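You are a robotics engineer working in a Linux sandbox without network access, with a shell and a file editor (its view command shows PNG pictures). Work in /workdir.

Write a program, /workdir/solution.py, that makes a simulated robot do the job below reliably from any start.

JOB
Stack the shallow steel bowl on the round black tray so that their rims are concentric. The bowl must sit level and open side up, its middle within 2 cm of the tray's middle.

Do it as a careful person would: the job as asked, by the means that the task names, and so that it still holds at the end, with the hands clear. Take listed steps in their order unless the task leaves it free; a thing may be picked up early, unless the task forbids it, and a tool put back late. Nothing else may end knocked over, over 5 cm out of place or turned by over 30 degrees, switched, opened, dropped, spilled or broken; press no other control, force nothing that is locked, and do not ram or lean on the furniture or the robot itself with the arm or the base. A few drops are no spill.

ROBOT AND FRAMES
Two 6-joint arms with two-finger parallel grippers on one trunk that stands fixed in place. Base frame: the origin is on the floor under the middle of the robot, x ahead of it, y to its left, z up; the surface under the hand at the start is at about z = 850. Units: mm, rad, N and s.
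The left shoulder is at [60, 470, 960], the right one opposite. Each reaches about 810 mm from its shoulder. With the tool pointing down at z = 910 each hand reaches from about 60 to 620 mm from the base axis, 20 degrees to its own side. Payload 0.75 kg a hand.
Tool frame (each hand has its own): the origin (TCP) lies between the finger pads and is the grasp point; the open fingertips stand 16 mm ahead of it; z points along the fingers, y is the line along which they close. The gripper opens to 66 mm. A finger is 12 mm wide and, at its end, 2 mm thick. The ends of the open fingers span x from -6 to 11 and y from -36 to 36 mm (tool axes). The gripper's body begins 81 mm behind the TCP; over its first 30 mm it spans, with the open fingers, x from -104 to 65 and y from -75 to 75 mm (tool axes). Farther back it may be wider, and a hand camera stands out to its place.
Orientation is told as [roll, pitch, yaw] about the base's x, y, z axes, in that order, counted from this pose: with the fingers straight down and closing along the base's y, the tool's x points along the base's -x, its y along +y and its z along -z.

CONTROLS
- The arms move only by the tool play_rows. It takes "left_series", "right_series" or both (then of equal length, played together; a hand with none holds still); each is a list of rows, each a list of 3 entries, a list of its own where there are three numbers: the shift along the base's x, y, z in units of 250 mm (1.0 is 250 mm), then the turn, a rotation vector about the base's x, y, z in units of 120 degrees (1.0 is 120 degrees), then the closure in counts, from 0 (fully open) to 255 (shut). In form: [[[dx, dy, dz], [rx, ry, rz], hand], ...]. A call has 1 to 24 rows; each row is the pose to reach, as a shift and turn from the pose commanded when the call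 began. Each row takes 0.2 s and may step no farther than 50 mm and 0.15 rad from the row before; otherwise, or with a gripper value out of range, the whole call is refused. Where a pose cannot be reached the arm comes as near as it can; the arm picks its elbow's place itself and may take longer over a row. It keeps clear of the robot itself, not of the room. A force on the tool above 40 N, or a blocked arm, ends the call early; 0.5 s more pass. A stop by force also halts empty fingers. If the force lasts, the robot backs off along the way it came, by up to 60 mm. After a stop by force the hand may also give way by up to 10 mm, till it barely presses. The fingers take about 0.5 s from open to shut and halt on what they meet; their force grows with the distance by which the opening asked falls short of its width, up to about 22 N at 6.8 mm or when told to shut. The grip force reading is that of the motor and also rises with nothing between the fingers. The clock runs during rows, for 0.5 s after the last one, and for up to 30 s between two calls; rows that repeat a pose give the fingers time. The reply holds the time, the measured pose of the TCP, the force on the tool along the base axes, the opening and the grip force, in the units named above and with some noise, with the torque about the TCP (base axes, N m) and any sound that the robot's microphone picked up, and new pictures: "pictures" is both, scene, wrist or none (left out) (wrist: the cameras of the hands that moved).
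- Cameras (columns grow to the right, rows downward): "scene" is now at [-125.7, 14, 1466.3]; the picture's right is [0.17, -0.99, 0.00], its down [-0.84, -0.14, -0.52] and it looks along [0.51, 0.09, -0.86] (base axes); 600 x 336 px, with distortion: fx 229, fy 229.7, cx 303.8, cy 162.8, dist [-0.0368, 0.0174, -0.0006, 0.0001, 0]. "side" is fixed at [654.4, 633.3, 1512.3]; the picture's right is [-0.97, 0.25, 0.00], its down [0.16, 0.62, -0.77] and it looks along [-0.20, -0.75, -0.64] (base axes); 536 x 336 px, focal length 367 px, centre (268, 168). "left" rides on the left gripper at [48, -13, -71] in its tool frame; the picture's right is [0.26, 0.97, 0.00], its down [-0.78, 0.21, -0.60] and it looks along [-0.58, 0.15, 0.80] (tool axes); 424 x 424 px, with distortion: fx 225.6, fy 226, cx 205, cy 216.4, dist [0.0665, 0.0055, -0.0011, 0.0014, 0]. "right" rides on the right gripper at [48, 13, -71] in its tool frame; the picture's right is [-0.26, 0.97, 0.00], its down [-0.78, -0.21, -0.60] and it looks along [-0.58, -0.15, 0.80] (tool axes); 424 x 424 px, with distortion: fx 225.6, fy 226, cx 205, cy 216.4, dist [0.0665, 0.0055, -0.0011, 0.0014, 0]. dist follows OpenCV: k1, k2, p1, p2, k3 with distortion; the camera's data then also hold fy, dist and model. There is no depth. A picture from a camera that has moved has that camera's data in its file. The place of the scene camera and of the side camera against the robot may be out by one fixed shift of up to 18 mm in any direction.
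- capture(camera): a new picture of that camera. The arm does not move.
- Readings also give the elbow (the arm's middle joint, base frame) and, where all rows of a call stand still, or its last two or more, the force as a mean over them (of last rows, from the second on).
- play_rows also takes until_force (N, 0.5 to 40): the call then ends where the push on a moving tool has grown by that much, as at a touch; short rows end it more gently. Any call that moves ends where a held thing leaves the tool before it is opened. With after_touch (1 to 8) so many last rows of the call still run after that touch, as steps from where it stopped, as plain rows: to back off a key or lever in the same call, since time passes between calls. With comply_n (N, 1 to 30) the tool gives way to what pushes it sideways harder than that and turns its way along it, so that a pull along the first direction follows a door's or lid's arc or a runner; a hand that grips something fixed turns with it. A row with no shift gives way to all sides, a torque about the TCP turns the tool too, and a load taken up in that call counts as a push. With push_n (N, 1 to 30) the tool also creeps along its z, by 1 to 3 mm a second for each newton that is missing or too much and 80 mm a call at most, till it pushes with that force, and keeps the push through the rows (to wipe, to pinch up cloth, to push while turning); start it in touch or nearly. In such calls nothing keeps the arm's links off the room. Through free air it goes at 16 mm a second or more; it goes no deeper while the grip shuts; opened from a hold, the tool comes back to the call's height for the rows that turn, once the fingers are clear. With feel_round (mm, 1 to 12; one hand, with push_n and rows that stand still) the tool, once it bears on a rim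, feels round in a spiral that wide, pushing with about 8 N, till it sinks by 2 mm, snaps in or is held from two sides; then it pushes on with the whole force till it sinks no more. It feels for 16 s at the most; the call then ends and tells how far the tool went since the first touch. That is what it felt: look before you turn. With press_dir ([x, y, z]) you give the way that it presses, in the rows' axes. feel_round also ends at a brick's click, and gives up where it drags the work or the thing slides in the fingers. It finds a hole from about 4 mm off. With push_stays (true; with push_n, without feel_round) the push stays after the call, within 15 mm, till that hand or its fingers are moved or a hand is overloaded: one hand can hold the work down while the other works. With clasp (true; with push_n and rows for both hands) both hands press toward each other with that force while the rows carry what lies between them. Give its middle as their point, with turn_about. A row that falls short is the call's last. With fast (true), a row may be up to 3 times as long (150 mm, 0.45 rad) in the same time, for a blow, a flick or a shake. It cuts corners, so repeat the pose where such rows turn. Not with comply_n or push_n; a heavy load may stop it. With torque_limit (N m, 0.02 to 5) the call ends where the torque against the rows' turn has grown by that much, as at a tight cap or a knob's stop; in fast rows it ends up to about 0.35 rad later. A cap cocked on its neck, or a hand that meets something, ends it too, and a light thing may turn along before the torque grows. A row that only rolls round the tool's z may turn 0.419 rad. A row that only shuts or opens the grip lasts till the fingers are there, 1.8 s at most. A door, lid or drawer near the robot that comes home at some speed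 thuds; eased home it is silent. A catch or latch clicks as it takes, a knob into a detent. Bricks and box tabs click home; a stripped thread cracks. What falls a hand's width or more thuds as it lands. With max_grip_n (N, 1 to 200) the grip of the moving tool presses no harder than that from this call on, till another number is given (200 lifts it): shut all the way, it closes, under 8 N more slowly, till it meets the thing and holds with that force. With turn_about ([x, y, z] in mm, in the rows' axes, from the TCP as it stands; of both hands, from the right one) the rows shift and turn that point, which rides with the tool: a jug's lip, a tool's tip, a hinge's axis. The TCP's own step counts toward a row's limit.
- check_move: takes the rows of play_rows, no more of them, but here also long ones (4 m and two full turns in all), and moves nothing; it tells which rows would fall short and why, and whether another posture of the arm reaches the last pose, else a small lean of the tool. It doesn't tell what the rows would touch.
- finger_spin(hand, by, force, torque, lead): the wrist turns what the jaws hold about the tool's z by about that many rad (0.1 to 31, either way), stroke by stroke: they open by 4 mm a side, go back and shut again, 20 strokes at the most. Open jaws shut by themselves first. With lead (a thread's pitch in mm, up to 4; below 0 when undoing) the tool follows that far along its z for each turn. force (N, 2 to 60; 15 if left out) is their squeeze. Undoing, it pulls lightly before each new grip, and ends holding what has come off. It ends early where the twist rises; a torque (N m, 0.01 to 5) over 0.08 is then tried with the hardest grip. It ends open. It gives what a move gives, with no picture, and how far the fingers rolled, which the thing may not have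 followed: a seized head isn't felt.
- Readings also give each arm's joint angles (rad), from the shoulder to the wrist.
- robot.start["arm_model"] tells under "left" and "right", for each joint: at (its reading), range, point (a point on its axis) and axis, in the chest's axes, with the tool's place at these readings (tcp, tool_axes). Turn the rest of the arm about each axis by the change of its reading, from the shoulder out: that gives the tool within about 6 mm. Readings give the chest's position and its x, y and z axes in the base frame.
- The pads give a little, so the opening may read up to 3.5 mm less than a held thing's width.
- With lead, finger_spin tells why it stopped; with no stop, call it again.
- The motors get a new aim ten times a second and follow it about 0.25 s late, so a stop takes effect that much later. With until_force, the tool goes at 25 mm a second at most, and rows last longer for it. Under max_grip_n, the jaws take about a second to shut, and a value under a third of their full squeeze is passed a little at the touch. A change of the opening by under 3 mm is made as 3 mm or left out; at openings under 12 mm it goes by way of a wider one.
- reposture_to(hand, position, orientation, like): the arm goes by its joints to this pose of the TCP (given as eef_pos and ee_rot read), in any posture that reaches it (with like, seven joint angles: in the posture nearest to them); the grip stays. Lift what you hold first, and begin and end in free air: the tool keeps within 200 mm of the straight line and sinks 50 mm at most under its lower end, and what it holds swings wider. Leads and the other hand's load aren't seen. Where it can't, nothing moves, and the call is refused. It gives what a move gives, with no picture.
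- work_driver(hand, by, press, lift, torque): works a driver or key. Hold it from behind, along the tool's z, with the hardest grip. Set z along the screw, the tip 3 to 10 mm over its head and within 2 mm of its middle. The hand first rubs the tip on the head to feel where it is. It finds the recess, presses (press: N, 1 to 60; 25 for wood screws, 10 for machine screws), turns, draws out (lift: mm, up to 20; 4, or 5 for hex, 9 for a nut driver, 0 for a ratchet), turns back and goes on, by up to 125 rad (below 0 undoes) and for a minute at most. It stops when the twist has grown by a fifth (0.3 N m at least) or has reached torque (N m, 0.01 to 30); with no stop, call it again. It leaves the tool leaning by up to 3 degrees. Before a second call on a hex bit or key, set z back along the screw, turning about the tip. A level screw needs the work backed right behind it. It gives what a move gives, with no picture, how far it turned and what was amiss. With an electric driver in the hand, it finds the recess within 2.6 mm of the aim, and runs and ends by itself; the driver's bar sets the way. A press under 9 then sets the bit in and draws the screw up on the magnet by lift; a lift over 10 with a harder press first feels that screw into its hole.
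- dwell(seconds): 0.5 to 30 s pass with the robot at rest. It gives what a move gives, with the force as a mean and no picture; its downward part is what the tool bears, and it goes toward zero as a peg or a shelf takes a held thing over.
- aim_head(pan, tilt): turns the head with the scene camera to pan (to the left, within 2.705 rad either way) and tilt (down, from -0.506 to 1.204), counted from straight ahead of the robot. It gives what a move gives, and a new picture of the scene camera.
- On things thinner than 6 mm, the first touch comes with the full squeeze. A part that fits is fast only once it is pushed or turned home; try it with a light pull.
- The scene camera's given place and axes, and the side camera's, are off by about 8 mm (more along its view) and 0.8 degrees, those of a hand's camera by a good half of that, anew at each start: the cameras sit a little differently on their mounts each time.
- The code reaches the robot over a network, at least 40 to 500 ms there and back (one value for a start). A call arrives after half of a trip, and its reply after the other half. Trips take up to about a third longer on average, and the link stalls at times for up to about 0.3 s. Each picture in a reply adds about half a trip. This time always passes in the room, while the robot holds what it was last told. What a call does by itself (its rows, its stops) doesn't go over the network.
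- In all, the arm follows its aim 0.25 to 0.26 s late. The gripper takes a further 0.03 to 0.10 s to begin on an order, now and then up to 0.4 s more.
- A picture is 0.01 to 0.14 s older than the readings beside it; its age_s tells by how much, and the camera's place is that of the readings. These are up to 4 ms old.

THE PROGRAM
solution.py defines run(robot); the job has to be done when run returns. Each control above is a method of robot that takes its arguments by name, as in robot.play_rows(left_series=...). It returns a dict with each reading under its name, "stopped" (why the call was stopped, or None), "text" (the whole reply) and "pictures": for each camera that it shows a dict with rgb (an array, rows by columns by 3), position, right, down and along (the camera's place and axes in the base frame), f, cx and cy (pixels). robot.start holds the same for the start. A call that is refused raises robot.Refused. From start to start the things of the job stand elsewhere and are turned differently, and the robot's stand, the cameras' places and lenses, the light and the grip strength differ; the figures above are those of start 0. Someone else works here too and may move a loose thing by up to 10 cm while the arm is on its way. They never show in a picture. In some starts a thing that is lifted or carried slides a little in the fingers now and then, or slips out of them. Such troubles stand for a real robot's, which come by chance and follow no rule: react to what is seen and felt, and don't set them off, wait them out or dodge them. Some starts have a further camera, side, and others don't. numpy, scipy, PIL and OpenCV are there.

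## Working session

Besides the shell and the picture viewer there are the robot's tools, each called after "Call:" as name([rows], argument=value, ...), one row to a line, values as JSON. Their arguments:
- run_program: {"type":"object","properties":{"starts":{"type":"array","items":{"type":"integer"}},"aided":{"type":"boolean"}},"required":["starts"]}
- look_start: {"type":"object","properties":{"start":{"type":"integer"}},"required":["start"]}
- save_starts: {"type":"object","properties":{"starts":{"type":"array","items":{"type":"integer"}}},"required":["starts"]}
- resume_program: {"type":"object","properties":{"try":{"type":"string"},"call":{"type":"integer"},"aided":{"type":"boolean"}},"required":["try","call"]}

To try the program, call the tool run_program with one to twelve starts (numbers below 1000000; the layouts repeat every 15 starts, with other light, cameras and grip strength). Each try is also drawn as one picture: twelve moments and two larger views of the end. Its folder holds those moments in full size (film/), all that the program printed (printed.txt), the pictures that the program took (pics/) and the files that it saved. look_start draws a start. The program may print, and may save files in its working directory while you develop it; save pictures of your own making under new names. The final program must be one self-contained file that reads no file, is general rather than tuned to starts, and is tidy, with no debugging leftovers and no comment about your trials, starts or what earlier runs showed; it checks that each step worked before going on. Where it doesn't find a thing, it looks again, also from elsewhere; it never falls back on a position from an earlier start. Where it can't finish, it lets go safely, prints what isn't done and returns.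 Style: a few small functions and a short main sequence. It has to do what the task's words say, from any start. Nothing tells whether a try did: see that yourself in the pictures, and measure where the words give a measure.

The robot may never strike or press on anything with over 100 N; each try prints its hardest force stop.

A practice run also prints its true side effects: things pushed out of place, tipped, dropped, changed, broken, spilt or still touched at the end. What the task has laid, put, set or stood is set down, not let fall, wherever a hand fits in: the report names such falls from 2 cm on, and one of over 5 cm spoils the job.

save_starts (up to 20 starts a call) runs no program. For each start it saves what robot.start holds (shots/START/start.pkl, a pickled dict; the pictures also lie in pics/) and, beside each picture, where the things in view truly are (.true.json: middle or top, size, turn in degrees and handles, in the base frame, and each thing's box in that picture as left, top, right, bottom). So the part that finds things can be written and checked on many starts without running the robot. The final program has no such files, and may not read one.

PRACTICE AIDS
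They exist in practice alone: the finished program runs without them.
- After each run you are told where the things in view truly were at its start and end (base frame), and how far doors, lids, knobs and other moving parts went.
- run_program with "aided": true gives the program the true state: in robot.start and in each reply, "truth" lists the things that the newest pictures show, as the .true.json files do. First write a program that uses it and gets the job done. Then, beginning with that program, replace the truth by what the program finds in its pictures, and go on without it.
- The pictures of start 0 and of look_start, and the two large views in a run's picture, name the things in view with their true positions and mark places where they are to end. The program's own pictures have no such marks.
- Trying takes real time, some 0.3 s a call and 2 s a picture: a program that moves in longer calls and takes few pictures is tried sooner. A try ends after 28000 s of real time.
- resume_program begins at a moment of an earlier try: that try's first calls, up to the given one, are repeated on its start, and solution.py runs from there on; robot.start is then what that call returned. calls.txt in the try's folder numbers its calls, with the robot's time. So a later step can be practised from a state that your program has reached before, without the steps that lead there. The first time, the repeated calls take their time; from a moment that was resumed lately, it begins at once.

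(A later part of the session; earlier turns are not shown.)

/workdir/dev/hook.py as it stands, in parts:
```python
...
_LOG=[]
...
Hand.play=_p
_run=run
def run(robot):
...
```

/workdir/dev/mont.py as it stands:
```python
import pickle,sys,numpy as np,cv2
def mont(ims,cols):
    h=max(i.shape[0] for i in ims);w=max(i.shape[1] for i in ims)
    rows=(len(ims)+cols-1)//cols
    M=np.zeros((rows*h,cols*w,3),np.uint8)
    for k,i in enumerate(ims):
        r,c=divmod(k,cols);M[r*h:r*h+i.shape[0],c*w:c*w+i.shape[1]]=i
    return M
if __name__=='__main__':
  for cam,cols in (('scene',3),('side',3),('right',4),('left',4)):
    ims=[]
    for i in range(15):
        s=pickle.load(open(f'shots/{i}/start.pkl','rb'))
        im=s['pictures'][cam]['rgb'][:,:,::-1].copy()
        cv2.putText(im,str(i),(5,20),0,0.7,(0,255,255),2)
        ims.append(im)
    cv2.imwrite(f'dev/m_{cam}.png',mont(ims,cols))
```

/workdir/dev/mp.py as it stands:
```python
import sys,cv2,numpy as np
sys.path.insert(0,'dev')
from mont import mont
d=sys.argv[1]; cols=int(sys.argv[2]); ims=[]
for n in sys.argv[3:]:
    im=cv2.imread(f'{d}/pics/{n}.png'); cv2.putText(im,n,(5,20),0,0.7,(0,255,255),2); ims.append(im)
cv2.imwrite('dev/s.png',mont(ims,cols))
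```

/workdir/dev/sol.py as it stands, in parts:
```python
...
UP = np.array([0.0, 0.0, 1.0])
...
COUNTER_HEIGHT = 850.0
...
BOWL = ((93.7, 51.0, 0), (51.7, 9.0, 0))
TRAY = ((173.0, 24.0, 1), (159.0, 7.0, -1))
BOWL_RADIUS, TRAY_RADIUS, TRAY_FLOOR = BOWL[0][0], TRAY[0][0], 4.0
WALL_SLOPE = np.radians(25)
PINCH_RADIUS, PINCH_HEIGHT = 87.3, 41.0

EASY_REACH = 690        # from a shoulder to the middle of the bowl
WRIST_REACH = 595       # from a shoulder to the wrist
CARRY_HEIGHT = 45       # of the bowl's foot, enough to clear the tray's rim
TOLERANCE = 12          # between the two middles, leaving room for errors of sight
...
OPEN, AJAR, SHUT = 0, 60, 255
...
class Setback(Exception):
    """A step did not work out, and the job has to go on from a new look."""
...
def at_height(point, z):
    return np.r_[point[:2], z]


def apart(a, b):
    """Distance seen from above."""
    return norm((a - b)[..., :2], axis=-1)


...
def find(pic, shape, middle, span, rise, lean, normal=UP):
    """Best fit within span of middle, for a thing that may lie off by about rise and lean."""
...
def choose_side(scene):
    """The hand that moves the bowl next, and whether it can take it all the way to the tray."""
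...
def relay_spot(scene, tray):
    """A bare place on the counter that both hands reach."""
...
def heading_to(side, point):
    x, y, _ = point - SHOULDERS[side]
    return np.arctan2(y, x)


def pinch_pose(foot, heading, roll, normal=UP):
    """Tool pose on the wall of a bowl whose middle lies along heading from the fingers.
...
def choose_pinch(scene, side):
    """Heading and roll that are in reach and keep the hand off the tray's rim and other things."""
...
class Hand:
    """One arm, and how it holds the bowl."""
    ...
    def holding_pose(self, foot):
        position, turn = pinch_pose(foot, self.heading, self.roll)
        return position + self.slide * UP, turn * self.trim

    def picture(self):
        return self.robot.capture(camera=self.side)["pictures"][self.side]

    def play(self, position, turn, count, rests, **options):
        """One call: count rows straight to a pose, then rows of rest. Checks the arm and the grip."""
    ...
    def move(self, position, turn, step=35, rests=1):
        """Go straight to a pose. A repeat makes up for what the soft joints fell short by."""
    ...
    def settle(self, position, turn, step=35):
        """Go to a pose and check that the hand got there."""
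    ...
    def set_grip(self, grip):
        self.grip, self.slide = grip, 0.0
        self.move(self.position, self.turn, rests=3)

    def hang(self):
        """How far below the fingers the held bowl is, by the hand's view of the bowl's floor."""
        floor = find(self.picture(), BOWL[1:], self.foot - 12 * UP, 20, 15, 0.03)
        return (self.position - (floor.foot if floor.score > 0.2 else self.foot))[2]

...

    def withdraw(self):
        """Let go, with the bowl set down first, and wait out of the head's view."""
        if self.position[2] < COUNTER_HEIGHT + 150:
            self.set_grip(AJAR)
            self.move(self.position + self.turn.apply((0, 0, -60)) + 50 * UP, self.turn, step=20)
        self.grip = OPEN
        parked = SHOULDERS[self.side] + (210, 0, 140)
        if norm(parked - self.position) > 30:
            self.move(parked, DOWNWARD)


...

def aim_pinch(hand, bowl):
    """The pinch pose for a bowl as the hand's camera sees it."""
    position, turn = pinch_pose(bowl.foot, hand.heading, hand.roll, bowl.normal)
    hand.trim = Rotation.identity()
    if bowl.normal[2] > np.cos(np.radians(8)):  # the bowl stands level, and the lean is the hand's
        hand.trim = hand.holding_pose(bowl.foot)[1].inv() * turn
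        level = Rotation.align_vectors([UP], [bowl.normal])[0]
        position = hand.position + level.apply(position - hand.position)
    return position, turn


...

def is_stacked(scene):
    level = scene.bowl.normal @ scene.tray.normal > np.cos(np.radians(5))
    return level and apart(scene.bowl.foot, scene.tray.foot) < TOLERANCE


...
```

View /workdir/dev/s.png

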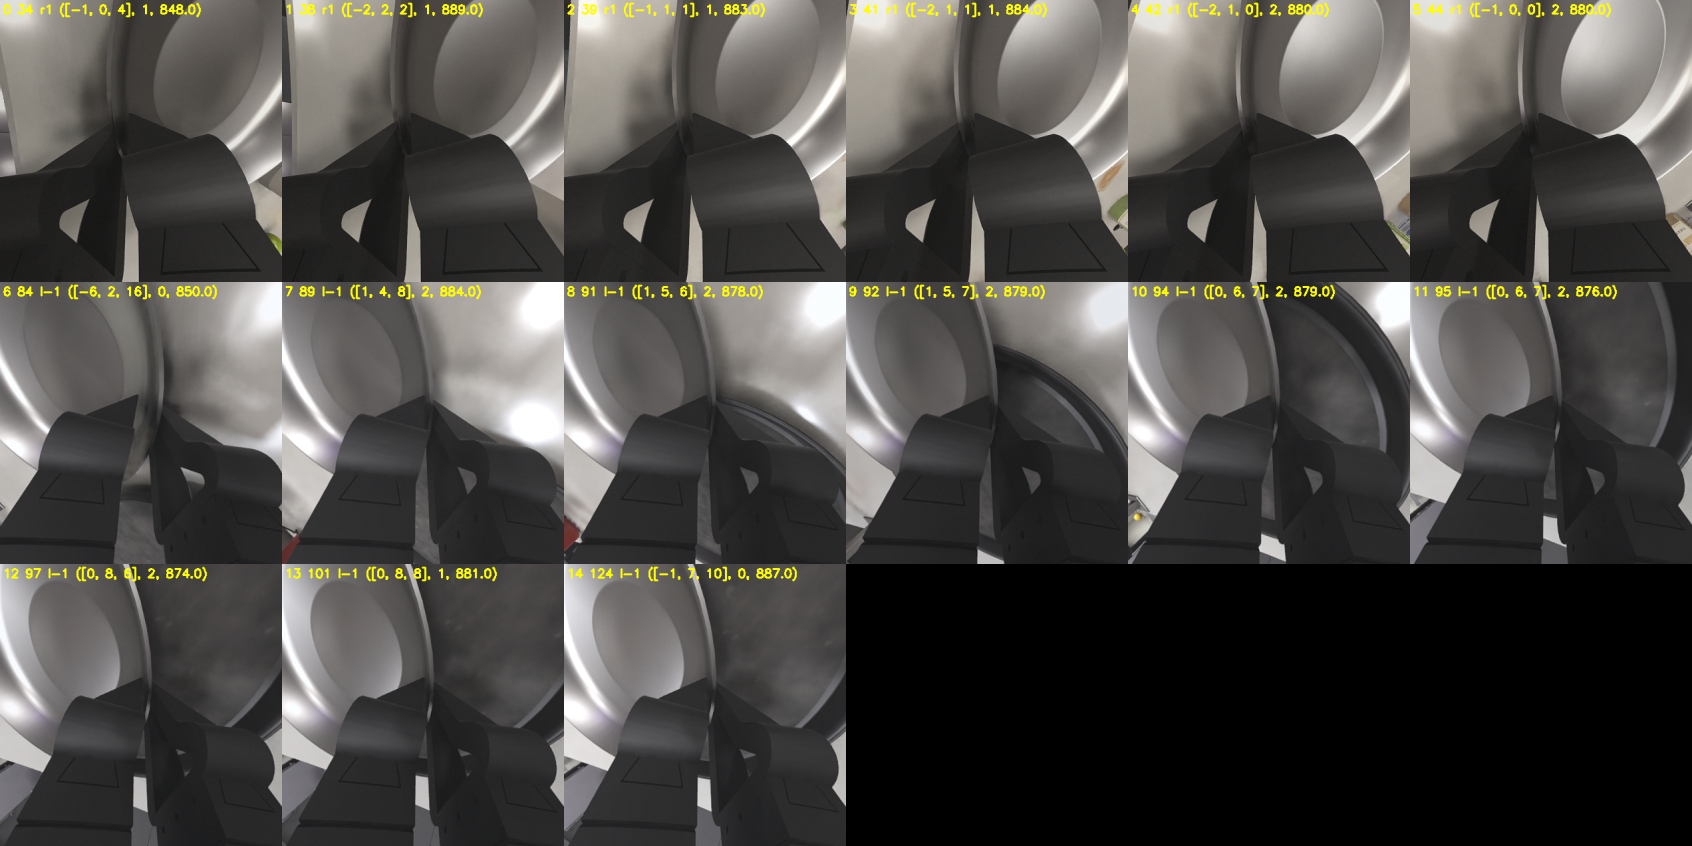

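```bash
cd /workdir; python - <<'EOF'
s = open('dev/sol.py').read()
old = s[s.index('    def hang(self):'):s.index('    def withdraw(self):')]
new = '''    def feel(self, position, turn, way, overrun):
        """Creep along a way with a light push, till stopped or overrun mm beyond a position."""
        for _ in range(16):
            start = self.position
            ahead = (position - start) @ way
            self.play(position - ahead * way, turn, 4, 6, push_n=2, press_dir=way.tolist())
            gone = (self.position - start) @ way
            if gone < 1.5 or gone > ahead + overrun:
                return

    def hang(self):
        """How far below the fingers the held bowl is, by the hand's view of the bowl's floor."""
        offset, turn = self.holding_pose(np.zeros(3))
        lean = self.turn * turn.inv()
        foot, normal = self.position - lean.apply(offset), lean.apply(UP)
        floor = find(self.picture(), BOWL[1:], foot - 12 * normal, 20, 15, 0.03, normal)
        return (self.position - (floor.foot if floor.score > 0.2 else foot)) @ normal

    def check_hold(self):
        self.slide = np.clip(self.hang() - self.first_hang, 0, 25)
        if self.slide > 13:
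            raise Setback("the bowl has slid in the fingers")

    def carry(self, place):
        """Lift the bowl and take it over a place, in short legs that keep its height true."""
        goal = place + CARRY_HEIGHT * UP
        start = np.r_[at_height(self.foot, goal[2]), self.heading]
        end = np.r_[goal, heading_to(self.side, goal)]
        if self.foot[2] < goal[2] - 10:
            self.settle(*self.holding_pose(start[:3]), step=10)
            self.check_hold()
        legs = int(max(apart(start, end) / 45, abs(end[3] - start[3]) / 0.3)) + 1
        for *foot, self.heading in np.linspace(start, end, legs + 1)[1:]:
            self.move(*self.holding_pose(foot), step=20, rests=0)
            self.check_hold()
        self.settle(*self.holding_pose(goal), step=20)

    def lower(self, place):
        """Let the bowl down onto a place. Pushing on much farther would lever it up."""
        self.move(*self.holding_pose(place + 28 * UP), step=6)
        self.feel(*self.holding_pose(place), -UP, 2)

'''
s = s.replace(old, new)

old = s[s.index('def aim_pinch(hand, bowl):'):s.index('def is_stacked(scene):')]
new = '''def stands_level(bowl):
    return bowl.normal[2] > np.cos(np.radians(8))


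def aim_pinch(hand, bowl):
    """The pinch pose for a bowl as the hand's camera sees it."""
    position, turn = pinch_pose(bowl.foot, hand.heading, hand.roll, bowl.normal)
    hand.trim = Rotation.identity()
    if stands_level(bowl):  # the lean that is seen is the hand's own
        hand.trim = hand.holding_pose(bowl.foot)[1].inv() * turn
        level = Rotation.align_vectors([UP], [bowl.normal])[0]
        position = hand.position + level.apply(position - hand.position)
    return position, turn


def approach(hand, scene):
    """Look at the bowl from above, then from just short of its rim until two looks agree."""
    hand.heading, hand.roll = choose_pinch(scene, hand.side)
    guess = at_height(scene.bowl.foot, COUNTER_HEIGHT)
    expected, turn = pinch_pose(guess, hand.heading, hand.roll)
    hand.move(expected + turn.apply((65, 55 * hand.roll, -150)), turn, rests=2)
    pic = hand.picture()
    bowl = find(pic, BOWL, guess, 70, 15, 0.07)
    if bowl.score < 0.4:
        bowl = find(pic, BOWL, guess + 10 * UP, 70, 15, 0.22)
    hand.grip = AJAR
    for least_score in (0.3, 0.17, 0.17):
        if bowl.score < least_score or apart(bowl.foot, guess) > 60:
            break
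        position, turn = aim_pinch(hand, bowl)
        hand.settle(position + turn.apply((0, 0, -60)), turn)
        before, bowl = bowl, find(hand.picture(), BOWL, bowl.foot, 30, 6, 0.02, bowl.normal)
        if bowl.score > 0.17 and apart(bowl.foot, before.foot) < 8:
            return bowl
    raise Setback("the bowl is not where it was")


def pinch(hand, bowl):
    """Grip the bowl's wall, at a depth gauged by the outer fingertip's touch of the ground."""
    position, turn = aim_pinch(hand, bowl)
    way = turn.apply((0, 0, 1))
    hand.move(position - 45 * way, turn, step=15)
    if stands_level(bowl):
        hand.move(position - 10 * way, turn, step=15)
        hand.feel(position, turn, way, TIP_ROOM + 12)
        position = position + np.clip((hand.position - position) @ way - TIP_ROOM, -15, 12) * way
    hand.settle(position, turn, step=15)
    hand.set_grip(SHUT)
    hand.first_hang = hand.hang()


def track_tray(robot, tray):
    """A new scene picture, and the tray, with a new place if it has been moved."""
    pic = robot.capture(camera="scene")["pictures"]["scene"]
    seen = find(pic, TRAY, tray.foot, 120, 2, 0.003, tray.normal)
    if seen.score < 0.2:
        raise Setback("the tray is not where it was")
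    return pic, seen if apart(seen.foot, tray.foot) > 12 else tray


def sight_bias(pic, hand, tray, bias, height, span):
    """The offset from the head's measures to the arm's, renewed if the held bowl is seen."""
    expected = at_height(hand.foot - bias, tray.foot[2] + height)
    bowl = find(pic, BOWL, expected, span, 3, 0.06, tray.normal)
    if bowl.score > 0.25 and apart(bowl.foot, expected) < span:
        return at_height(hand.foot - bowl.foot, bias[2])
    return bias


def set_on_tray(hand, scene, bias):
    hand.carry(scene.tray.foot + bias)
    pic, tray = track_tray(hand.robot, scene.tray)
    bias = sight_bias(pic, hand, tray, bias, CARRY_HEIGHT, 80)
    for _ in range(3):
        hand.carry(tray.foot + bias)
        hand.lower(tray.foot + bias)
        pic, tray = track_tray(hand.robot, tray)
        bias = sight_bias(pic, hand, tray, bias, TRAY_FLOOR, 25)
        if apart(hand.foot, tray.foot + bias) < 0.7 * TOLERANCE:
            break


def set_within_reach(hand, scene, bias):
    spot = relay_spot(scene, scene.tray)
    hand.carry(spot + bias)
    tray = track_tray(hand.robot, scene.tray)[1]
    if tray is not scene.tray:
        spot = relay_spot(scene, tray)
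        hand.carry(spot + bias)
    hand.lower(spot + bias)


def move_bowl(hands, scene):
    side, all_the_way = choose_side(scene)
    hand = hands[side]
    pinch(hand, approach(hand, scene))
    bias = hand.position - pinch_pose(scene.bowl.foot, hand.heading, hand.roll, scene.bowl.normal)[0]
    try:
        (set_on_tray if all_the_way else set_within_reach)(hand, scene, bias)
    except (Setback, hand.robot.Refused):
        if hand.holds:
            hand.lower(at_height(hand.foot, scene.tray.foot[2] + bias[2]))
        raise


'''
s = s.replace(old, new)
s = s.replace('''PINCH_RADIUS, PINCH_HEIGHT = 87.3, 41.0
''', '''PINCH_RADIUS, PINCH_HEIGHT = 87.3, 41.0
TIP_ROOM = 16.5         # from the pinch pose on along the fingers, till the outer one meets the ground
''')
open('dev/sol.py','w').write(s)
h=open('dev/hook.py').read()
h=h.replace("_run=run","""_feel=Hand.feel
def _f(self,position,turn,way,overrun):
    _feel(self,position,turn,way,overrun)
    _LOG.append(f"   FELT {self.side} {'pinch' if overrun>10 else 'lower'} beyond {(self.position-position)@way:.1f}")
Hand.feel=_f
_run=run""")
open('dev/hook.py','w').write(h)
EOF
cat dev/sol.py dev/hook.py > solution.py; python -c "import solution"
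```

```text
(no output)
```

Call:
run_program(starts=[100,112,113,6,116,117], aided=true)

```text
start 100: the program ran to its end; ended at 158 s after 104 calls; force stops 0; side effects: none; picture: runs/009_start100/film.png
truly, at the start (base frame, mm): garnish bowl middle [424.0, -279.0, 876.0], turned -103.0 degrees; round tray middle [669.0, 118.0, 862.0], turned 165.0 degrees; shaker lid middle [630.0, -400.0, 1004.0], turned -90.0 degrees; shaker tin middle [630.0, -400.0, 920.0], turned -90.0 degrees; bar power switch middle [203.0, -280.0, 673.0], turned to 90.0 degrees (shut 0.0, open 90.0)
truly, at the end (base frame, mm): garnish bowl middle [666.0, 121.0, 880.0], turned -67.0 degrees; round tray middle [669.0, 118.0, 862.0], turned 165.0 degrees; shaker lid middle [630.0, -400.0, 1004.0], turned -90.0 degrees; shaker tin middle [630.0, -400.0, 920.0], turned -90.0 degrees; sponge middle [590.0, -570.0, 866.0]
truly, parts that move: bar power switch turns from 0 (shut) to 90 (open) degrees: 90 at the start, 90 to 90 on the way, 90 at the end; gantry curacao push bar slides from 0 (shut) to 12 (open) mm: -0 at the start, -0 to -0 on the way, -0 at the end; gantry whisky push bar slides from 0 (shut) to 12 (open) mm: -0 at the start, -0 to -0 on the way, -0 at the end
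The bowl is 468 mm from the tray's middle.
Looking again: the bowl has slid in the fingers.
The bowl is 338 mm from the tray's middle.
The bowl is 0 mm from the tray's middle.
Done: the bowl stands level in the middle of the tray.

start 112: the program ran to its end; ended at 165 s after 106 calls; force stops 0; side effects: none; picture: runs/009_start112/film.png
truly, at the start (base frame, mm): garnish bowl middle [348.0, -199.0, 876.0], turned 63.0 degrees; round tray middle [421.0, 305.0, 862.0], turned -155.0 degrees; coaster middle [549.0, -100.0, 853.0], turned -90.0 degrees
truly, at the end (base frame, mm): garnish bowl middle [420.0, 304.0, 880.0], turned 118.0 degrees; round tray middle [421.0, 305.0, 862.0], turned -155.0 degrees; shaker lid middle [580.0, -400.0, 1004.0], turned -90.0 degrees; shaker tin middle [580.0, -400.0, 920.0], turned -90.0 degrees; sponge middle [540.0, -570.0, 866.0]; jigger middle [540.0, -730.0, 894.0], turned -90.0 degrees
The bowl is 511 mm from the tray's middle.
The bowl is 323 mm from the tray's middle.
Looking again: the bowl is not where it was.
The bowl is 400 mm from the tray's middle.
The bowl is 2 mm from the tray's middle.
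Done: the bowl stands level in the middle of the tray.

start 113: the program ran to its end; ended at 158 s after 96 calls; force stops 0; side effects: none; picture: runs/009_start113/film.png
truly, at the start (base frame, mm): garnish bowl middle [409.0, -223.0, 876.0], turned -19.0 degrees; round tray middle [514.0, 190.0, 862.0], turned -52.0 degrees; shaker lid middle [630.0, -350.0, 1004.0], turned -90.0 degrees; shaker tin middle [630.0, -350.0, 920.0], turned -90.0 degrees; bar power switch middle [203.0, -230.0, 673.0], turned to 90.0 degrees (shut 0.0, open 90.0); coaster middle [710.0, -196.0, 853.0], turned -90.0 degrees
truly, at the end (base frame, mm): garnish bowl middle [512.0, 188.0, 880.0], turned 8.0 degrees; round tray middle [514.0, 190.0, 862.0], turned -52.0 degrees; shaker lid middle [630.0, -350.0, 1004.0], turned -90.0 degrees; sponge middle [590.0, -520.0, 866.0]; shaker tin middle [630.0, -350.0, 920.0], turned -90.0 degrees; jigger middle [590.0, -680.0, 894.0], turned -90.0 degrees
truly, parts that move: bar power switch turns from 0 (shut) to 90 (open) degrees: 90 at the start, 90 to 90 on the way, 90 at the end
The bowl is 424 mm from the tray's middle.
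The bowl is 285 mm from the tray's middle.
The bowl is 4 mm from the tray's middle.
Done: the bowl stands level in the middle of the tray.

start 6: the program ran to its end; ended at 203 s after 126 calls; force stops 0; side effects: none; picture: runs/009_start6/film.png
truly, at the start (base frame, mm): garnish bowl middle [389.0, -159.0, 876.0], turned -174.0 degrees; round tray middle [453.0, 280.0, 862.0], turned 12.0 degrees; coaster middle [679.0, -100.0, 853.0], turned -90.0 degrees
truly, at the end (base frame, mm): garnish bowl middle [449.0, 275.0, 880.0], turned -142.0 degrees; round tray middle [453.0, 280.0, 862.0], turned 12.0 degrees; shaker lid middle [630.0, -400.0, 1004.0], turned -90.0 degrees; shaker tin middle [630.0, -400.0, 920.0], turned -90.0 degrees; sponge middle [590.0, -570.0, 866.0]
truly, parts that move: bar power switch turns from 0 (shut) to 90 (open) degrees: 90 at the start, 90 to 90 on the way, 90 at the end
The bowl is 441 mm from the tray's middle.
The bowl is 326 mm from the tray's middle.
Looking again: the bowl has slid in the fingers.
The bowl is 15 mm from the tray's middle.
The bowl is 6 mm from the tray's middle.
Done: the bowl stands level in the middle of the tray.

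start 116: the program ran to its end; ended at 257 s after 160 calls; force stops 0; side effects: none; picture: runs/009_start116/film.png
truly, at the start (base frame, mm): garnish bowl middle [624.0, -170.0, 876.0], turned 2.0 degrees; round tray middle [544.0, 254.0, 862.0], turned -81.0 degrees; jigger middle [540.0, -680.0, 894.0], turned -90.0 degrees; plastic cup middle [570.0, -830.0, 887.0], turned -10.0 degrees; plastic cup middle [515.0, -910.0, 887.0], turned 30.0 degrees; sponge middle [540.0, -520.0, 866.0]; plastic cup middle [680.0, -750.0, 887.0], turned 70.0 degrees; plastic cup middle [650.0, -940.0, 887.0], turned -50.0 degrees; shaker lid middle [580.0, -350.0, 1004.0], turned -90.0 degrees; shaker tin middle [580.0, -350.0, 920.0], turned -90.0 degrees
truly, at the end (base frame, mm): garnish bowl middle [546.0, 255.0, 880.0], turned 59.0 degrees; round tray middle [544.0, 254.0, 862.0], turned -81.0 degrees; shaker lid middle [580.0, -350.0, 1004.0], turned -90.0 degrees; sponge middle [540.0, -520.0, 866.0]; shaker tin middle [580.0, -350.0, 920.0], turned -90.0 degrees; jigger middle [540.0, -680.0, 894.0], turned -90.0 degrees
truly, parts that move: lime cordial pump slides from 0 (shut) to 18 (open) mm: -0 at the start, -0 to -0 on the way, -0 at the end; sugar syrup pump slides from 0 (shut) to 18 (open) mm: -0 at the start, -0 to -0 on the way, -0 at the end
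The bowl is 432 mm from the tray's middle.
Looking again: the bowl has slid in the fingers.
The bowl is 371 mm from the tray's middle.
Looking again: the bowl is not where it was.
The bowl is 431 mm from the tray's middle.
Looking again: the bowl has slid in the fingers.
The bowl is 354 mm from the tray's middle.
Looking again: the bowl has slid in the fingers.
The bowl is 333 mm from the tray's middle.
The bowl is 5 mm from the tray's middle.
Done: the bowl stands level in the middle of the tray.

start 117: the program ran to its end; ended at 169 s after 107 calls; force stops 0; side effects: none; picture: runs/009_start117/film.png
truly, at the start (base frame, mm): garnish bowl middle [426.0, -230.0, 876.0], turned -34.0 degrees; round tray middle [514.0, 240.0, 862.0], turned -156.0 degrees; coaster middle [660.0, -190.0, 853.0], turned -90.0 degrees; shaker lid middle [580.0, -450.0, 1004.0], turned -90.0 degrees; shaker tin middle [580.0, -450.0, 920.0], turned -90.0 degrees
truly, at the end (base frame, mm): garnish bowl middle [513.0, 238.0, 880.0], turned 35.0 degrees; round tray middle [514.0, 240.0, 862.0], turned -156.0 degrees; shaker lid middle [580.0, -450.0, 1004.0], turned -90.0 degrees; shaker tin middle [580.0, -450.0, 920.0], turned -90.0 degrees; sponge middle [540.0, -620.0, 866.0]
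The bowl is 476 mm from the tray's middle.
Looking again: the bowl is not where it was.
The bowl is 547 mm from the tray's middle.
The bowl is 303 mm from the tray's middle.
The bowl is 3 mm from the tray's middle.
Done: the bowl stands level in the middle of the tray.
```

```bash
cd /workdir; grep FELT runs/009_*/log.txt | sed 's#runs/009_##; s#/log.txt:##'; cat runs/009_start116/log.txt | cut -c1-175 | sed 's/_p<//' | grep -v 'withdraw\|^   TRUE' | head -120
```

```text
start100   FELT right pinch beyond 17.4
start100   FELT right lower beyond -1.7
start100   FELT left pinch beyond 30.4
start100   FELT left lower beyond -0.5
start100   FELT left lower beyond -0.0
start112   FELT right pinch beyond 11.0
start112   FELT right lower beyond -1.0
start112   FELT left pinch beyond 0.2
start112   FELT left lower beyond -4.0
start113   FELT right pinch beyond 10.8
start113   FELT right lower beyond 2.8
start113   FELT left pinch beyond 25.8
start113   FELT left lower beyond 2.1
start116   FELT right pinch beyond 24.6
start116   FELT right lower beyond -25.8
start116   FELT right pinch beyond 25.0
start116   FELT right lower beyond 5.4
start116   FELT right pinch beyond 12.0
start116   FELT right lower beyond 0.4
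start116   FELT left pinch beyond 21.8
start116   FELT left lower beyond -0.8
start117   FELT right pinch beyond 11.4
start117   FELT right lower beyond 1.8
start117   FELT left pinch beyond 16.2
start117   FELT left lower beyond -0.6
start6   FELT right pinch beyond 10.7
start6   FELT right lower beyond 2.0
start6   FELT left pinch beyond 15.2
start6   FELT left lower beyond -1.3
start6   FELT left pinch beyond 12.5
start6   FELT left lower beyond 2.1
   find tray scene span (350, 650) foot [522.8 243.  829.7] d [ 22.8 243.  -20.3] lean [-0.  0.] score 0.57
   find bowl scene span (350, 650) foot [ 615.1 -179.1  831.8] d [ 115.1 -179.1    0. ] lean [ 0.1 -0. ] score 0.37
  13.2 r approach                at [ 536. -277. 1048.] err [-5.3 -3.9 -2.5] 1.2deg F [-15.5, -7.3, -4.9] gap 66.0 slide 0 TRUE [624.0, -170.0, 876.0] low 0.0 tilt 0
   find bowl wrist span 70 foot [ 626.4 -164.6  858.8] d [11.3 14.5  8.8] lean [ 2.8 -2.6] score 0.58
  15.5 r settle                  at [ 532. -208.  959.] err [0.6 3.8 4.1] 0.8deg F [-0.4, -0.7, 5.8] gap 50.1 slide 0 TRUE [624.0, -170.0, 876.0] low 0.0 tilt 0
  16.5 r settle                  at [ 532. -211.  955.] err [0.3 1.1 0.8] 0.5deg F [1.5, 1.9, 6.7] gap 50.1 slide 0 TRUE [624.0, -170.0, 876.0] low 0.0 tilt 0
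   find bowl wrist span 30 foot [ 626.4 -169.3  854.1] d [-0.1 -4.7 -4.7] lean [ 2.3 -2.4] score 0.44
  18.3 r pinch                   at [ 533. -211.  939.] err [ 1.3 -1.5  0.7] 0.6deg F [1.9, 1.0, 7.4] gap 50.1 slide 0 TRUE [624.0, -170.0, 876.0] low 0.0 tilt 0
  19.6 r pinch                   at [ 542. -205.  903.] err [-2.1 -1.1 -3.1] 0.2deg F [-6.5, -4.5, 3.1] gap 50.1 slide 0 TRUE [624.0, -170.0, 876.0] low 0.0 tilt 0
  22.2 r feel<_f                 at [ 548. -201.  890.] err [  2.6   2.  -15. ] 0.6deg F [-14.7, -9.3, 1.3] gap 50.1 slide 0 TRUE [624.0, -170.0, 876.0] low 0.0 tilt 0
  24.8 r feel<_f                 at [ 555. -197.  878.] err [  4.9   3.6 -12.8] 0.1deg F [-14.4, -6.7, 2.3] gap 50.1 slide 0 TRUE [624.0, -170.0, 876.0] low 0.0 tilt 0
  27.4 r feel<_f                 at [ 557. -197.  876.] err [ 1.9  1.7 -2.4] 0.3deg F [-18.4, -9.0, 6.8] gap 50.4 slide 0 TRUE [624.0, -170.0, 876.0] low 0.0 tilt 0
  30.0 r feel<_f                 at [ 559. -196.  876.] err [2.  1.3 0.5] 0.6deg F [-4.1, -1.6, 8.5] gap 50.3 slide 0 TRUE [624.0, -170.0, 876.0] low 0.0 tilt 0
   FELT right pinch beyond 24.6
  31.2 r settle                  at [ 554. -199.  876.] err [  3.2   1.9 -14.4] 0.7deg F [17.3, 10.6, -1.8] gap 49.4 slide 0 TRUE [624.0, -170.0, 876.0] low 0.0 tilt 0
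  32.2 r settle                  at [ 548. -203.  881.] err [-2.8 -2.3 -9. ] 1.2deg F [17.8, 10.4, -5.8] gap 50.1 slide 0 TRUE [624.0, -170.0, 876.0] low 0.0 tilt 0
  33.2 r settle                  at [ 548. -204.  884.] err [-2.9 -3.1 -5.4] 1.1deg F [5.7, 2.6, -6.7] gap 50.1 slide 0 TRUE [624.0, -170.0, 876.0] low 0.0 tilt 0
  34.8 r set_grip                at [ 550. -203.  888.] err [1.8 0.4 3.4] 0.7deg F [1.9, 1.4, -7.8] gap 2.9 slide 0 TRUE [625.0, -163.0, 877.0] low -2.0 tilt 2
   find disc wrist span 20 foot [ 633.1 -165.5  853. ] d [ 1.2 10.6 19.3] lean [ 0.8 -0.2] score 0.33
  37.0 r settle                  at [ 549. -203.  923.] err [-0.7  0.2 -7.4] 0.9deg F [1.0, 0.6, -12.1] gap 2.9 slide 0 TRUE [624.0, -161.0, 911.0] low 28.0 tilt 3
  38.0 r settle                  at [ 550. -203.  932.] err [0.1 0.1 0.8] 0.2deg F [6.0, 3.1, -8.6] gap 2.9 slide 0 TRUE [625.0, -162.0, 920.0] low 39.0 tilt 3
   find disc wrist span 20 foot [ 617.1 -178.   902.7] d [-15.3  -3.1  24. ] lean [-0.4 -1.8] score 0.29
  39.3 r carry                   at [ 520. -188.  936.] err [3.3 0.3 4.7] 0.6deg F [18.8, 12.3, -2.6] gap 2.9 slide 0 TRUE [591.0, -140.0, 924.0] low 44.0 tilt 2
   find disc wrist span 20 foot [ 590.8 -145.4  902.9] d [-8.7  6.5 19.8] lean [-0.3 -0.3] score 0.31
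  40.7 r carry                   at [ 483. -173.  935.] err [-0.7 -0.9  3.9] 0.4deg F [16.6, 12.1, -2.3] gap 2.9 slide 0 TRUE [549.0, -119.0, 923.0] low 42.0 tilt 3
   find disc wrist span 20 foot [595.8 -79.6 874.7] d [36.6 51.  -7.6] lean [ 0.6 -0.7] score 0.31
  42.1 r lower                   at [ 481. -174.  935.] err [-2.1 -0.4 -3.9] 0.1deg F [3.5, 3.6, -9.3] gap 2.9 slide 25 TRUE [547.0, -120.0, 923.0] low 41.0 tilt 3
  44.7 r feel<_f                 at [ 484. -171.  937.] err [1.4 2.6 1.7] 1.7deg F [6.3, 5.5, 2.5] gap 2.9 slide 25 TRUE [551.0, -116.0, 927.0] low 48.0 tilt 2
   FELT right lower beyond -25.8
  46.3 r set_grip                at [ 485. -172.  935.] err [ 0.7 -1.  -1.4] 0.4deg F [6.0, 3.3, 1.4] gap 50.8 slide 0 TRUE [550.0, -119.0, 876.0] low 0.0 tilt 0
   find tray scene span (350, 650) foot [523.6 241.  830.5] d [ 23.6 241.  -19.5] lean [-0.1  0. ] score 0.58
   find bowl scene span (350, 650) foot [ 533.3 -130.   833.2] d [  33.3 -130.     0.7] lean [-0.  0.] score 0.43
  59.6 r approach                at [ 408. -139. 1051.] err [-5.8 -2.6  0.9] 2.0deg F [-10.9, -11.5, -4.8] gap 65.8 slide 0 TRUE [550.0, -119.0, 876.0] low 0.0 tilt 0
   find bowl wrist span 70 foot [ 536.3 -129.3  845.6] d [ 3.   0.6 -4.4] lean [ 3.9 -2.6] score 0.55
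  62.0 r settle                  at [ 463. -206.  954.] err [0.2 1.2 2.9] 1.0deg F [-0.6, 1.2, 4.7] gap 50.8 slide 0 TRUE [591.0, -143.0, 876.0] low 0.0 tilt 0
   find bowl wrist span 30 foot [ 570.7 -149.2  836.2] d [ 34.4 -19.9  -9.5] lean [ 4.6 -2.6] score 0.07
  64.0 r set_grip                at [ 463. -206.  953.] err [ 0.1 -0.8 -0.7] 0.2deg F [-2.0, 0.0, 3.5] gap 50.8 slide 0 TRUE [633.0, -167.0, 876.0] low 0.0 tilt 0
   find tray scene span (350, 650) foot [523.3 244.2 828. ] d [ 23.3 244.2 -22. ] lean [-0.  0.] score 0.59
   find bowl scene span (350, 650) foot [ 624.4 -175.1  829.8] d [ 1.244e+02 -1.751e+02 -1.000e-01] lean [ 0.1 -0. ] score 0.37
  76.6 r approach                at [ 544. -274. 1048.] err [-6.5 -4.2 -1.8] 1.4deg F [-16.5, -7.8, -5.6] gap 65.8 slide 0 TRUE [633.0, -167.0, 876.0] low 0.0 tilt 0
   find bowl wrist span 70 foot [ 635.6 -161.3  858.8] d [11.2 13.7  8.8] lean [ 2.8 -2.6] score 0.58
  79.0 r settle                  at [ 543. -207.  961.] err [2. 2. 6.] 1.0deg F [3.2, 1.0, 5.9] gap 50.8 slide 0 TRUE [633.0, -167.0, 876.0] low 0.0 tilt 0
  80.0 r settle                  at [ 540. -208.  954.] err [-1.3  0.6 -1. ] 0.2deg F [1.6, 2.1, 5.5] gap 50.8 slide 0 TRUE [633.0, -167.0, 876.0] low 0.0 tilt 0
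   find bowl wrist span 30 foot [ 635.7 -166.2  853.9] d [ 0.1 -4.9 -4.9] lean [ 2.3 -2.4] score 0.43
  81.8 r pinch                   at [ 542. -207.  939.] err [ 1.6 -0.6  0.5] 0.5deg F [2.4, 1.2, 6.5] gap 50.8 slide 0 TRUE [633.0, -167.0, 876.0] low 0.0 tilt 0
  83.2 r pinch                   at [ 551. -203.  903.] err [-2.8 -2.4 -3.1] 0.3deg F [-9.5, -6.3, 2.6] gap 50.8 slide 0 TRUE [633.0, -167.0, 876.0] low 0.0 tilt 0
  85.7 r feel<_f                 at [ 560. -196.  892.] err [  5.8   3.7 -12.8] 0.3deg F [-3.8, -1.9, 3.9] gap 50.8 slide 0 TRUE [633.0, -167.0, 876.0] low 0.0 tilt 0
  88.3 r feel<_f                 at [ 562. -196.  876.] err [  2.5   2.  -15.8] 0.7deg F [-15.6, -7.5, 1.7] gap 50.8 slide 0 TRUE [633.0, -167.0, 876.0] low 0.0 tilt 0
  91.0 r feel<_f                 at [ 569. -192.  876.] err [ 4.1  2.4 -1.2] 0.4deg F [-16.5, -8.9, 8.2] gap 51.2 slide 0 TRUE [633.0, -167.0, 876.0] low 0.0 tilt 0
  93.6 r feel<_f                 at [ 570. -192.  876.] err [3.6 2.2 1.4] 1.0deg F [15.4, 8.2, 7.7] gap 50.1 slide 0 TRUE [633.0, -167.0, 876.0] low 0.0 tilt 0
   FELT right pinch beyond 25.0
  94.8 r settle                  at [ 559. -198.  876.] err [ -1.3  -0.9 -13.8] 1.0deg F [18.1, 10.3, -0.7] gap 50.2 slide 0 TRUE [633.0, -167.0, 876.0] low 0.0 tilt 0
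  95.8 r settle                  at [ 555. -200.  877.] err [ -5.3  -3.2 -12.2] 2.2deg F [8.6, 5.7, -6.5] gap 50.8 slide 0 TRUE [633.0, -167.0, 876.0] low 0.0 tilt 0
  96.8 r settle                  at [ 559. -198.  886.] err [-1.5 -1.1 -3.1] 0.6deg F [1.0, 0.2, -8.1] gap 50.8 slide 0 TRUE [633.0, -167.0, 876.0] low 0.0 tilt 0
  98.4 r set_grip                at [ 560. -198.  888.] err [0.9 0.8 2. ] 0.4deg F [6.8, 4.6, -0.5] gap 2.5 slide 0 TRUE [642.0, -172.0, 879.0] low -1.0 tilt 3
   find disc wrist span 20 foot [ 639.4 -175.4  858.8] d [-2.6 -6.3 23.9] lean [ 1.2 -2.5] score 0.39
 100.6 r settle                  at [ 562. -198.  925.] err [ 1.9 -0.3 -6.2] 0.7deg F [0.0, -0.6, -12.1] gap 2.5 slide 0 TRUE [644.0, -174.0, 915.0] low 36.0 tilt 2
 101.6 r settle                  at [ 562. -196.  936.] err [2.2 1.1 4.5] 0.6deg F [22.1, 12.5, -2.2] gap 2.5 slide 0 TRUE [644.0, -172.0, 928.0] low 46.0 tilt 3
 102.6 r settle                  at [ 561. -197.  935.] err [1.2 0.7 4.1] 0.5deg F [16.9, 10.1, -4.1] gap 2.5 slide 0 TRUE [643.0, -172.0, 927.0] low 46.0 tilt 3
   find disc wrist span 20 foot [ 639.6 -174.4  907.4] d [-4.1 -6.4 24.3] lean [ 0.8 -2.5] score 0.40
 104.0 r carry                   at [ 525. -183.  930.] err [ 0.  -0.1 -1.7] 0.5deg F [17.8, 11.9, -2.8] gap 2.5 slide 0 TRUE [605.0, -151.0, 920.0] low 40.0 tilt 2
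   find disc wrist span 20 foot [ 601.8 -154.2  899.8] d [-3.  -6.2 23.7] lean [ 1.6 -2.1] score 0.43
 105.5 r carry                   at [ 491. -168.  933.] err [-0.2 -0.6  1.3] 0.3deg F [17.6, 11.9, -2.6] gap 2.5 slide 0 TRUE [568.0, -129.0, 923.0] low 43.0 tilt 3
   find disc wrist span 20 foot [ 572.7 -128.   899.6] d [ 5.5 -2.3 20. ] lean [ 2.1 -3.5] score 0.43
 107.0 r carry                   at [ 459. -153.  942.] err [ 1.4 -0.9  6.5] 0.6deg F [12.9, 11.0, -3.2] gap 2.6 slide 4 TRUE [536.0, -104.0, 918.0] low 40.0 tilt 1
   find disc wrist span 20 foot [ 541.5 -101.5  893. ] d [9.6 2.5 7.3] lean [ 1.6 -2.4] score 0.54
 108.6 r lower                   at [ 457. -153.  940.] err [-2.1  0.7  4.6] 0.8deg F [0.9, 1.0, -4.5] gap 2.3 slide 21 TRUE [534.0, -102.0, 916.0] low 37.0 tilt 1
 111.2 r feel<_f                 at [ 459. -153.  936.] err [ 0.2  0.7 -4.1] 1.4deg F [0.9, 2.1, 5.2] gap 2.3 slide 21 TRUE [537.0, -103.0, 913.0] low 35.0 tilt 1
 113.8 r feel<_f                 at [ 459. -154.  921.] err [  0.   -0.5 -15. ] 0.3deg F [1.7, 0.5, 5.0] gap 2.3 slide 21 TRUE [536.0, -104.0, 896.0] low 17.0 tilt 1
 116.4 r feel<_f                 at [ 460. -154.  910.] err [  0.4  -0.2 -10.2] 0.2deg F [1.8, 0.3, 5.1] gap 2.3 slide 21 TRUE [536.0, -104.0, 886.0] low 7.0 tilt 2
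 119.0 r feel<_f                 at [ 459. -152.  902.] err [-0.3  1.1 -8.7] 0.4deg F [1.5, 1.4, 5.3] gap 2.3 slide 21 TRUE [536.0, -102.0, 877.0] low -2.0 tilt 2
   FELT right lower beyond 5.4
 120.8 r set_grip                at [ 459. -152.  901.] err [ 0.1  0.  -0.8] 0.2deg F [2.7, 3.1, 5.0] gap 50.7 slide 0 TRUE [535.0, -102.0, 876.0] low 0.0 tilt 0
   find tray scene span (350, 650) foot [523.3 243.1 829.4] d [ 23.3 243.1 -20.6] lean [-0.   0.1] score 0.58
   find bowl scene span (350, 650) foot [ 517.8 -111.3  831.8] d [  17.8 -111.3    0.4] lean [-0.  0.] score 0.44
 134.3 r approach                at [ 395. -124. 1052.] err [-3.1 -1.3  2. ] 2.6deg F [-11.5, -12.9, -5.9] gap 65.7 slide 0 TRUE [535.0, -102.0, 876.0] low 0.0 tilt 0
   find bowl wrist span 70 foot [ 520.9 -113.2  845.9] d [ 3.2 -2.  -4.1] lean [ 4.1 -2.6] score 0.54
 136.8 r settle                  at [ 450. -195.  958.] err [-0.3 -0.8  6.5] 0.9deg F [1.7, 1.4, 6.4] gap 50.7 slide 0 TRUE [535.0, -102.0, 876.0] low 0.0 tilt 0
 137.8 r settle                  at [ 450. -195.  950.] err [-0.1 -1.  -1.3] 0.2deg F [-2.1, -1.0, 4.2] gap 50.7 slide 0 TRUE [535.0, -102.0, 876.0] low 0.0 tilt 0
   find bowl wrist span 30 foot [ 533.4 -115.9  848.8] d [12.5 -2.7  3. ] lean [ 2.3 -2.9] score 0.28
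 139.3 r settle                  at [ 452. -193.  945.] err [1.  0.4 1.7] 0.2deg F [1.7, -0.1, 7.6] gap 50.7 slide 0 TRUE [535.0, -102.0, 876.0] low 0.0 tilt 0
   find bowl wrist span 30 foot [ 534.6 -115.7  847.4] d [ 1.2  0.2 -1.4] lean [ 1.6 -3. ] score 0.30
 141.0 r pinch                   at [ 455. -188.  927.] err [-0.1  0.4 -0.4] 0.3deg F [2.5, 0.8, 5.7] gap 50.7 slide 0 TRUE [535.0, -102.0, 876.0] low 0.0 tilt 0
 142.4 r pinch                   at [ 461. -180.  890.] err [-4.3 -2.3 -6.2] 0.7deg F [-12.5, -8.3, 2.2] gap 50.7 slide 0 TRUE [535.0, -102.0, 876.0] low 0.0 tilt 0
 145.0 r feel<_f                 at [ 470. -174.  884.] err [ 2.9  3.1 -9.2] 0.1deg F [-12.1, -8.9, 1.4] gap 50.7 slide 0 TRUE [535.0, -102.0, 876.0] low 0.0 tilt 0
 147.6 r feel<_f                 at [ 474. -170.  877.] err [ 3.8  3.9 -6.5] 0.4deg F [-15.5, -10.0, 5.0] gap 51.0 slide 0 TRUE [535.0, -102.0, 876.0] low 0.0 tilt 0
 150.2 r feel<_f                 at [ 474. -170.  877.] err [2.  1.5 1. ] 0.4deg F [-1.1, -2.0, 8.2] gap 51.0 slide 0 TRUE [535.0, -102.0, 876.0] low 0.0 tilt 0
   FELT right pinch beyond 12.0
 151.4 r settle                  at [ 468. -175.  877.] err [  0.8   1.5 -14. ] 0.8deg F [15.2, 10.0, -4.5] gap 50.4 slide 0 TRUE [535.0, -102.0, 876.0] low 0.0 tilt 0
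 152.4 r settle                  at [ 466. -177.  886.] err [-1.3 -0.6 -4.9] 0.9deg F [11.9, 8.4, -6.4] gap 50.7 slide 0 TRUE [535.0, -102.0, 876.0] low 0.0 tilt 0
 153.3 r settle                  at [ 466. -177.  891.] err [-0.8 -0.9  0. ] 0.3deg F [12.2, 7.5, -4.5] gap 50.7 slide 0 TRUE [535.0, -102.0, 876.0] low 0.0 tilt 0
 155.1 r set_grip                at [ 468. -177.  893.] err [1.  0.2 1.7] 0.5deg F [14.2, 8.9, -1.4] gap 2.3 slide 0 TRUE [525.0, -106.0, 877.0] low -2.0 tilt 2
   find disc wrist span 20 foot [ 526.9 -121.7  849.8] d [-9.6  1.3  9.9] lean [ 0.3 -1.7] score 0.55
 157.4 r settle                  at [ 464. -178.  925.] err [ -3.5  -1.3 -10.5] 1.2deg F [2.5, 1.5, -12.6] gap 2.3 slide 0 TRUE [521.0, -108.0, 907.0] low 29.0 tilt 1
 158.6 r settle                  at [ 468. -177.  937.] err [0.7 0.  2.2] 0.1deg F [3.8, 3.3, -6.7] gap 2.5 slide 0 TRUE [530.0, -104.0, 910.0] low 32.0 tilt 1
   find disc wrist span 20 foot [ 531.4 -117.7  881.7] d [-5.6  5.2 -2.8] lean [ 1.  -2.2] score 0.56
 160.2 r carry                   at [ 439. -158.  953.] err [6.3 1.2 4.9] 0.4deg F [14.9, 10.6, -5.0] gap 2.3 slide 13 TRUE [498.0, -80.0, 919.0] low 41.0 tilt 1
   find disc wrist span 20 foot [499.5 -94.9 891.1] d [-5.   4.7  3.5] lean [ 1.2 -1.1] score 0.61
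 162.0 r lower                   at [ 438. -159.  946.] err [-1.5 -0.6  8.9] 0.9deg F [9.0, 7.2, 0.5] gap 2.3 slide 19 TRUE [496.0, -80.0, 914.0] low 35.0 tilt 1
 164.6 r feel<_f                 at [ 439. -158.  941.] err [-0.6 -0.1 -5.1] 1.3deg F [0.6, 0.6, 5.1] gap 2.3 slide 19 TRUE [497.0, -79.0, 909.0] low 29.0 tilt 2
 167.2 r feel<_f                 at [ 439. -158.  926.] err [  0.    0.1 -15.7] 0.1deg F [-0.7, -0.7, 3.3] gap 2.3 slide 19 TRUE [497.0, -80.0, 890.0] low 12.0 tilt 1
 169.7 r feel<_f                 at [ 439. -158.  918.] err [ 0.2 -0.1 -7.9] 0.2deg F [1.3, 1.6, 4.5] gap 2.3 slide 19 TRUE [497.0, -79.0, 883.0] low 5.0 tilt 1
 172.3 r feel<_f                 at [ 439. -158.  910.] err [-0.1  0.2 -7.6] 0.2deg F [1.0, 1.5, 7.2] gap 2.3 slide 19 TRUE [497.0, -79.0, 877.0] low -1.0 tilt 1
 174.9 r feel<_f                 at [ 439. -158.  909.] err [ 0.1  0.4 -1. ] 0.2deg F [-0.4, -0.8, 7.1] gap 2.3 slide 19 TRUE [497.0, -79.0, 877.0] low -2.0 tilt 1
   FELT right lower beyond 0.4
 176.7 r set_grip                at [ 439. -158.  908.] err [ 0.1  0.1 -0.5] 0.2deg F [2.0, 1.1, 5.5] gap 50.7 slide 0 TRUE [498.0, -79.0, 876.0] low 0.0 tilt 0
   find tray scene span (350, 650) foot [523.7 241.2 830.3] d [ 23.7 241.2 -19.7] lean [-0.1  0.1] score 0.58
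   find bowl scene span (350, 650) foot [482.4 -89.7 832.7] d [-17.6 -89.7   0.4] lean [-0.  0.] score 0.44
 189.3 l approach                at [ 364.  -45. 1049.] err [-5.3  3.5 -0.9] 1.4deg F [-13.5, 26.7, -12.2] gap 66.0 slide 0 TRUE [498.0, -79.0, 876.0] low 0.0 tilt 0
   find bowl wrist span 70 foot [500.8 -81.6 852.1] d [18.4  8.2  2.1] lean [-0.4 -1.8] score 0.53
 191.6 l settle                  at [431.  -2. 948.] err [-0.3 -2.9 -0.5] 0.2deg F [5.2, -7.7, 6.3] gap 50.1 slide 0 TRUE [498.0, -79.0, 876.0] low 0.0 tilt 0
   find bowl wrist span 30 foot [494.4 -79.4 849.6] d [-6.4  2.2 -2.5] lean [-0.5 -1.9] score 0.27
 193.1 l pinch                   at [428.   2. 928.] err [-0.9  0.6 -5.6] 0.6deg F [7.5, -11.5, 2.6] gap 50.1 slide 0 TRUE [498.0, -79.0, 876.0] low 0.0 tilt 0
 194.5 l pinch                   at [436.  -8. 906.] err [-2.7  2.4  4.3] 0.3deg F [-14.3, 16.8, 0.4] gap 50.1 slide 0 TRUE [498.0, -79.0, 876.0] low 0.0 tilt 0
 197.1 l feel<_f                 at [442. -14. 890.] err [  5.   -5.5 -16.3] 0.2deg F [-14.0, 17.9, 0.4] gap 50.1 slide 0 TRUE [498.0, -79.0, 876.0] low 0.0 tilt 0
 199.7 l feel<_f                 at [446. -18. 875.] err [  4.2  -4.7 -15.5] 0.2deg F [-15.0, 17.3, 1.1] gap 50.1 slide 0 TRUE [498.0, -79.0, 876.0] low 0.0 tilt 0
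 202.3 l feel<_f                 at [450. -23. 875.] err [ 3.7 -4.3 -0.2] 0.5deg F [-18.6, 21.9, 4.9] gap 50.4 slide 0 TRUE [498.0, -79.0, 876.0] low 0.0 tilt 0
 204.9 l feel<_f                 at [449. -22. 874.] err [ 2.5 -2.7  1.7] 1.0deg F [13.6, -17.4, 7.4] gap 48.9 slide 0 TRUE [498.0, -79.0, 876.0] low 0.0 tilt 0
   FELT left pinch beyond 21.8
 206.1 l settle                  at [441. -13. 874.] err [ -1.1   1.9 -13.9] 1.3deg F [17.0, -20.6, 0.8] gap 49.1 slide 0 TRUE [498.0, -79.0, 876.0] low 0.0 tilt 0
```

```bash
cd /workdir; for f in runs/009_*/log.txt; do echo $f; grep -B1 'FELT.*pinch' $f | grep -v '^--' | paste - - | sed -E 's/^ *([0-9.]+) (.) .* at (\[[^]]*\]).*TRUE (\[[^]]*\]).*beyond/\1 \2 \3 \4/'; done; grep -n capture runs/009_start116/calls.txt | head -20 | tr '\n' ';'; ls runs/009_start116/pics/*right.png | tr '\n' ' ' | sed 's#runs/009_start116/pics/##g'
```

```text
runs/009_start100/log.txt
31.2 r [ 357. -322.  877.] [424.0, -279.0, 876.0] 17.4
88.1 l [380. -44. 878.] [418.0, -103.0, 876.0] 30.4
runs/009_start112/log.txt
31.8 r [ 283. -256.  876.] [348.0, -199.0, 876.0] 11.0
108.5 l [326.  -7. 873.] [360.0, -91.0, 876.0] 0.2
runs/009_start113/log.txt
30.7 r [ 347. -275.  877.] [409.0, -223.0, 876.0] 10.8
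103.2 l [338.   1. 883.] [378.0, -59.0, 876.0] 25.8
runs/009_start116/log.txt
30.0 r [ 559. -196.  876.] [624.0, -170.0, 876.0] 24.6
93.6 r [ 570. -192.  876.] [633.0, -167.0, 876.0] 25.0
150.2 r [ 474. -170.  877.] [535.0, -102.0, 876.0] 12.0
204.9 l [449. -22. 874.] [498.0, -79.0, 876.0] 21.8
runs/009_start117/log.txt
48.7 r [ 356. -336.  878.] [424.0, -299.0, 876.0] 11.4
117.5 l [291.  60. 880.] [333.0, -5.0, 876.0] 16.2
runs/009_start6/log.txt
29.6 r [ 331. -216.  875.] [389.0, -159.0, 876.0] 10.7
89.9 l [372.  31. 873.] [401.0, -45.0, 876.0] 15.2
161.5 l [400. 318. 878.] [465.0, 270.0, 880.0] 12.5
5:5 13.3 s capture;8:8 16.6 s capture;19:19 34.9 s capture;22:22 38.0 s capture;24:24 39.4 s capture;26:26 40.8 s capture;34:34 59.7 s capture;36:36 62.1 s capture;42:42 76.7 s capture;45:45 80.0 s capture;56:56 98.5 s capture;60:60 102.7 s capture;62:62 104.1 s capture;64:64 105.6 s capture;66:66 107.1 s capture;77:77 134.4 s capture;80:80 137.9 s capture;82:82 139.4 s capture;92:92 155.2 s capture;95:95 158.7 s capture;000_right.png 007_right.png 010_right.png 024_right.png 028_right.png 030_right.png 032_right.png 043_right.png 045_right.png 053_right.png 056_right.png 070_right.png 075_right.png 077_right.png 079_right.png 082_right.png 095_right.png 099_right.png 101_right.png 113_right.png 116_right.png 118_right.png 
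```

```bash
cd /workdir; python dev/mp.py runs/009_start116 4 024_right 028_right 030_right 032_right 070_right 075_right 079_right 082_right 113_right 116_right 118_right
```

```text
(no output)
```

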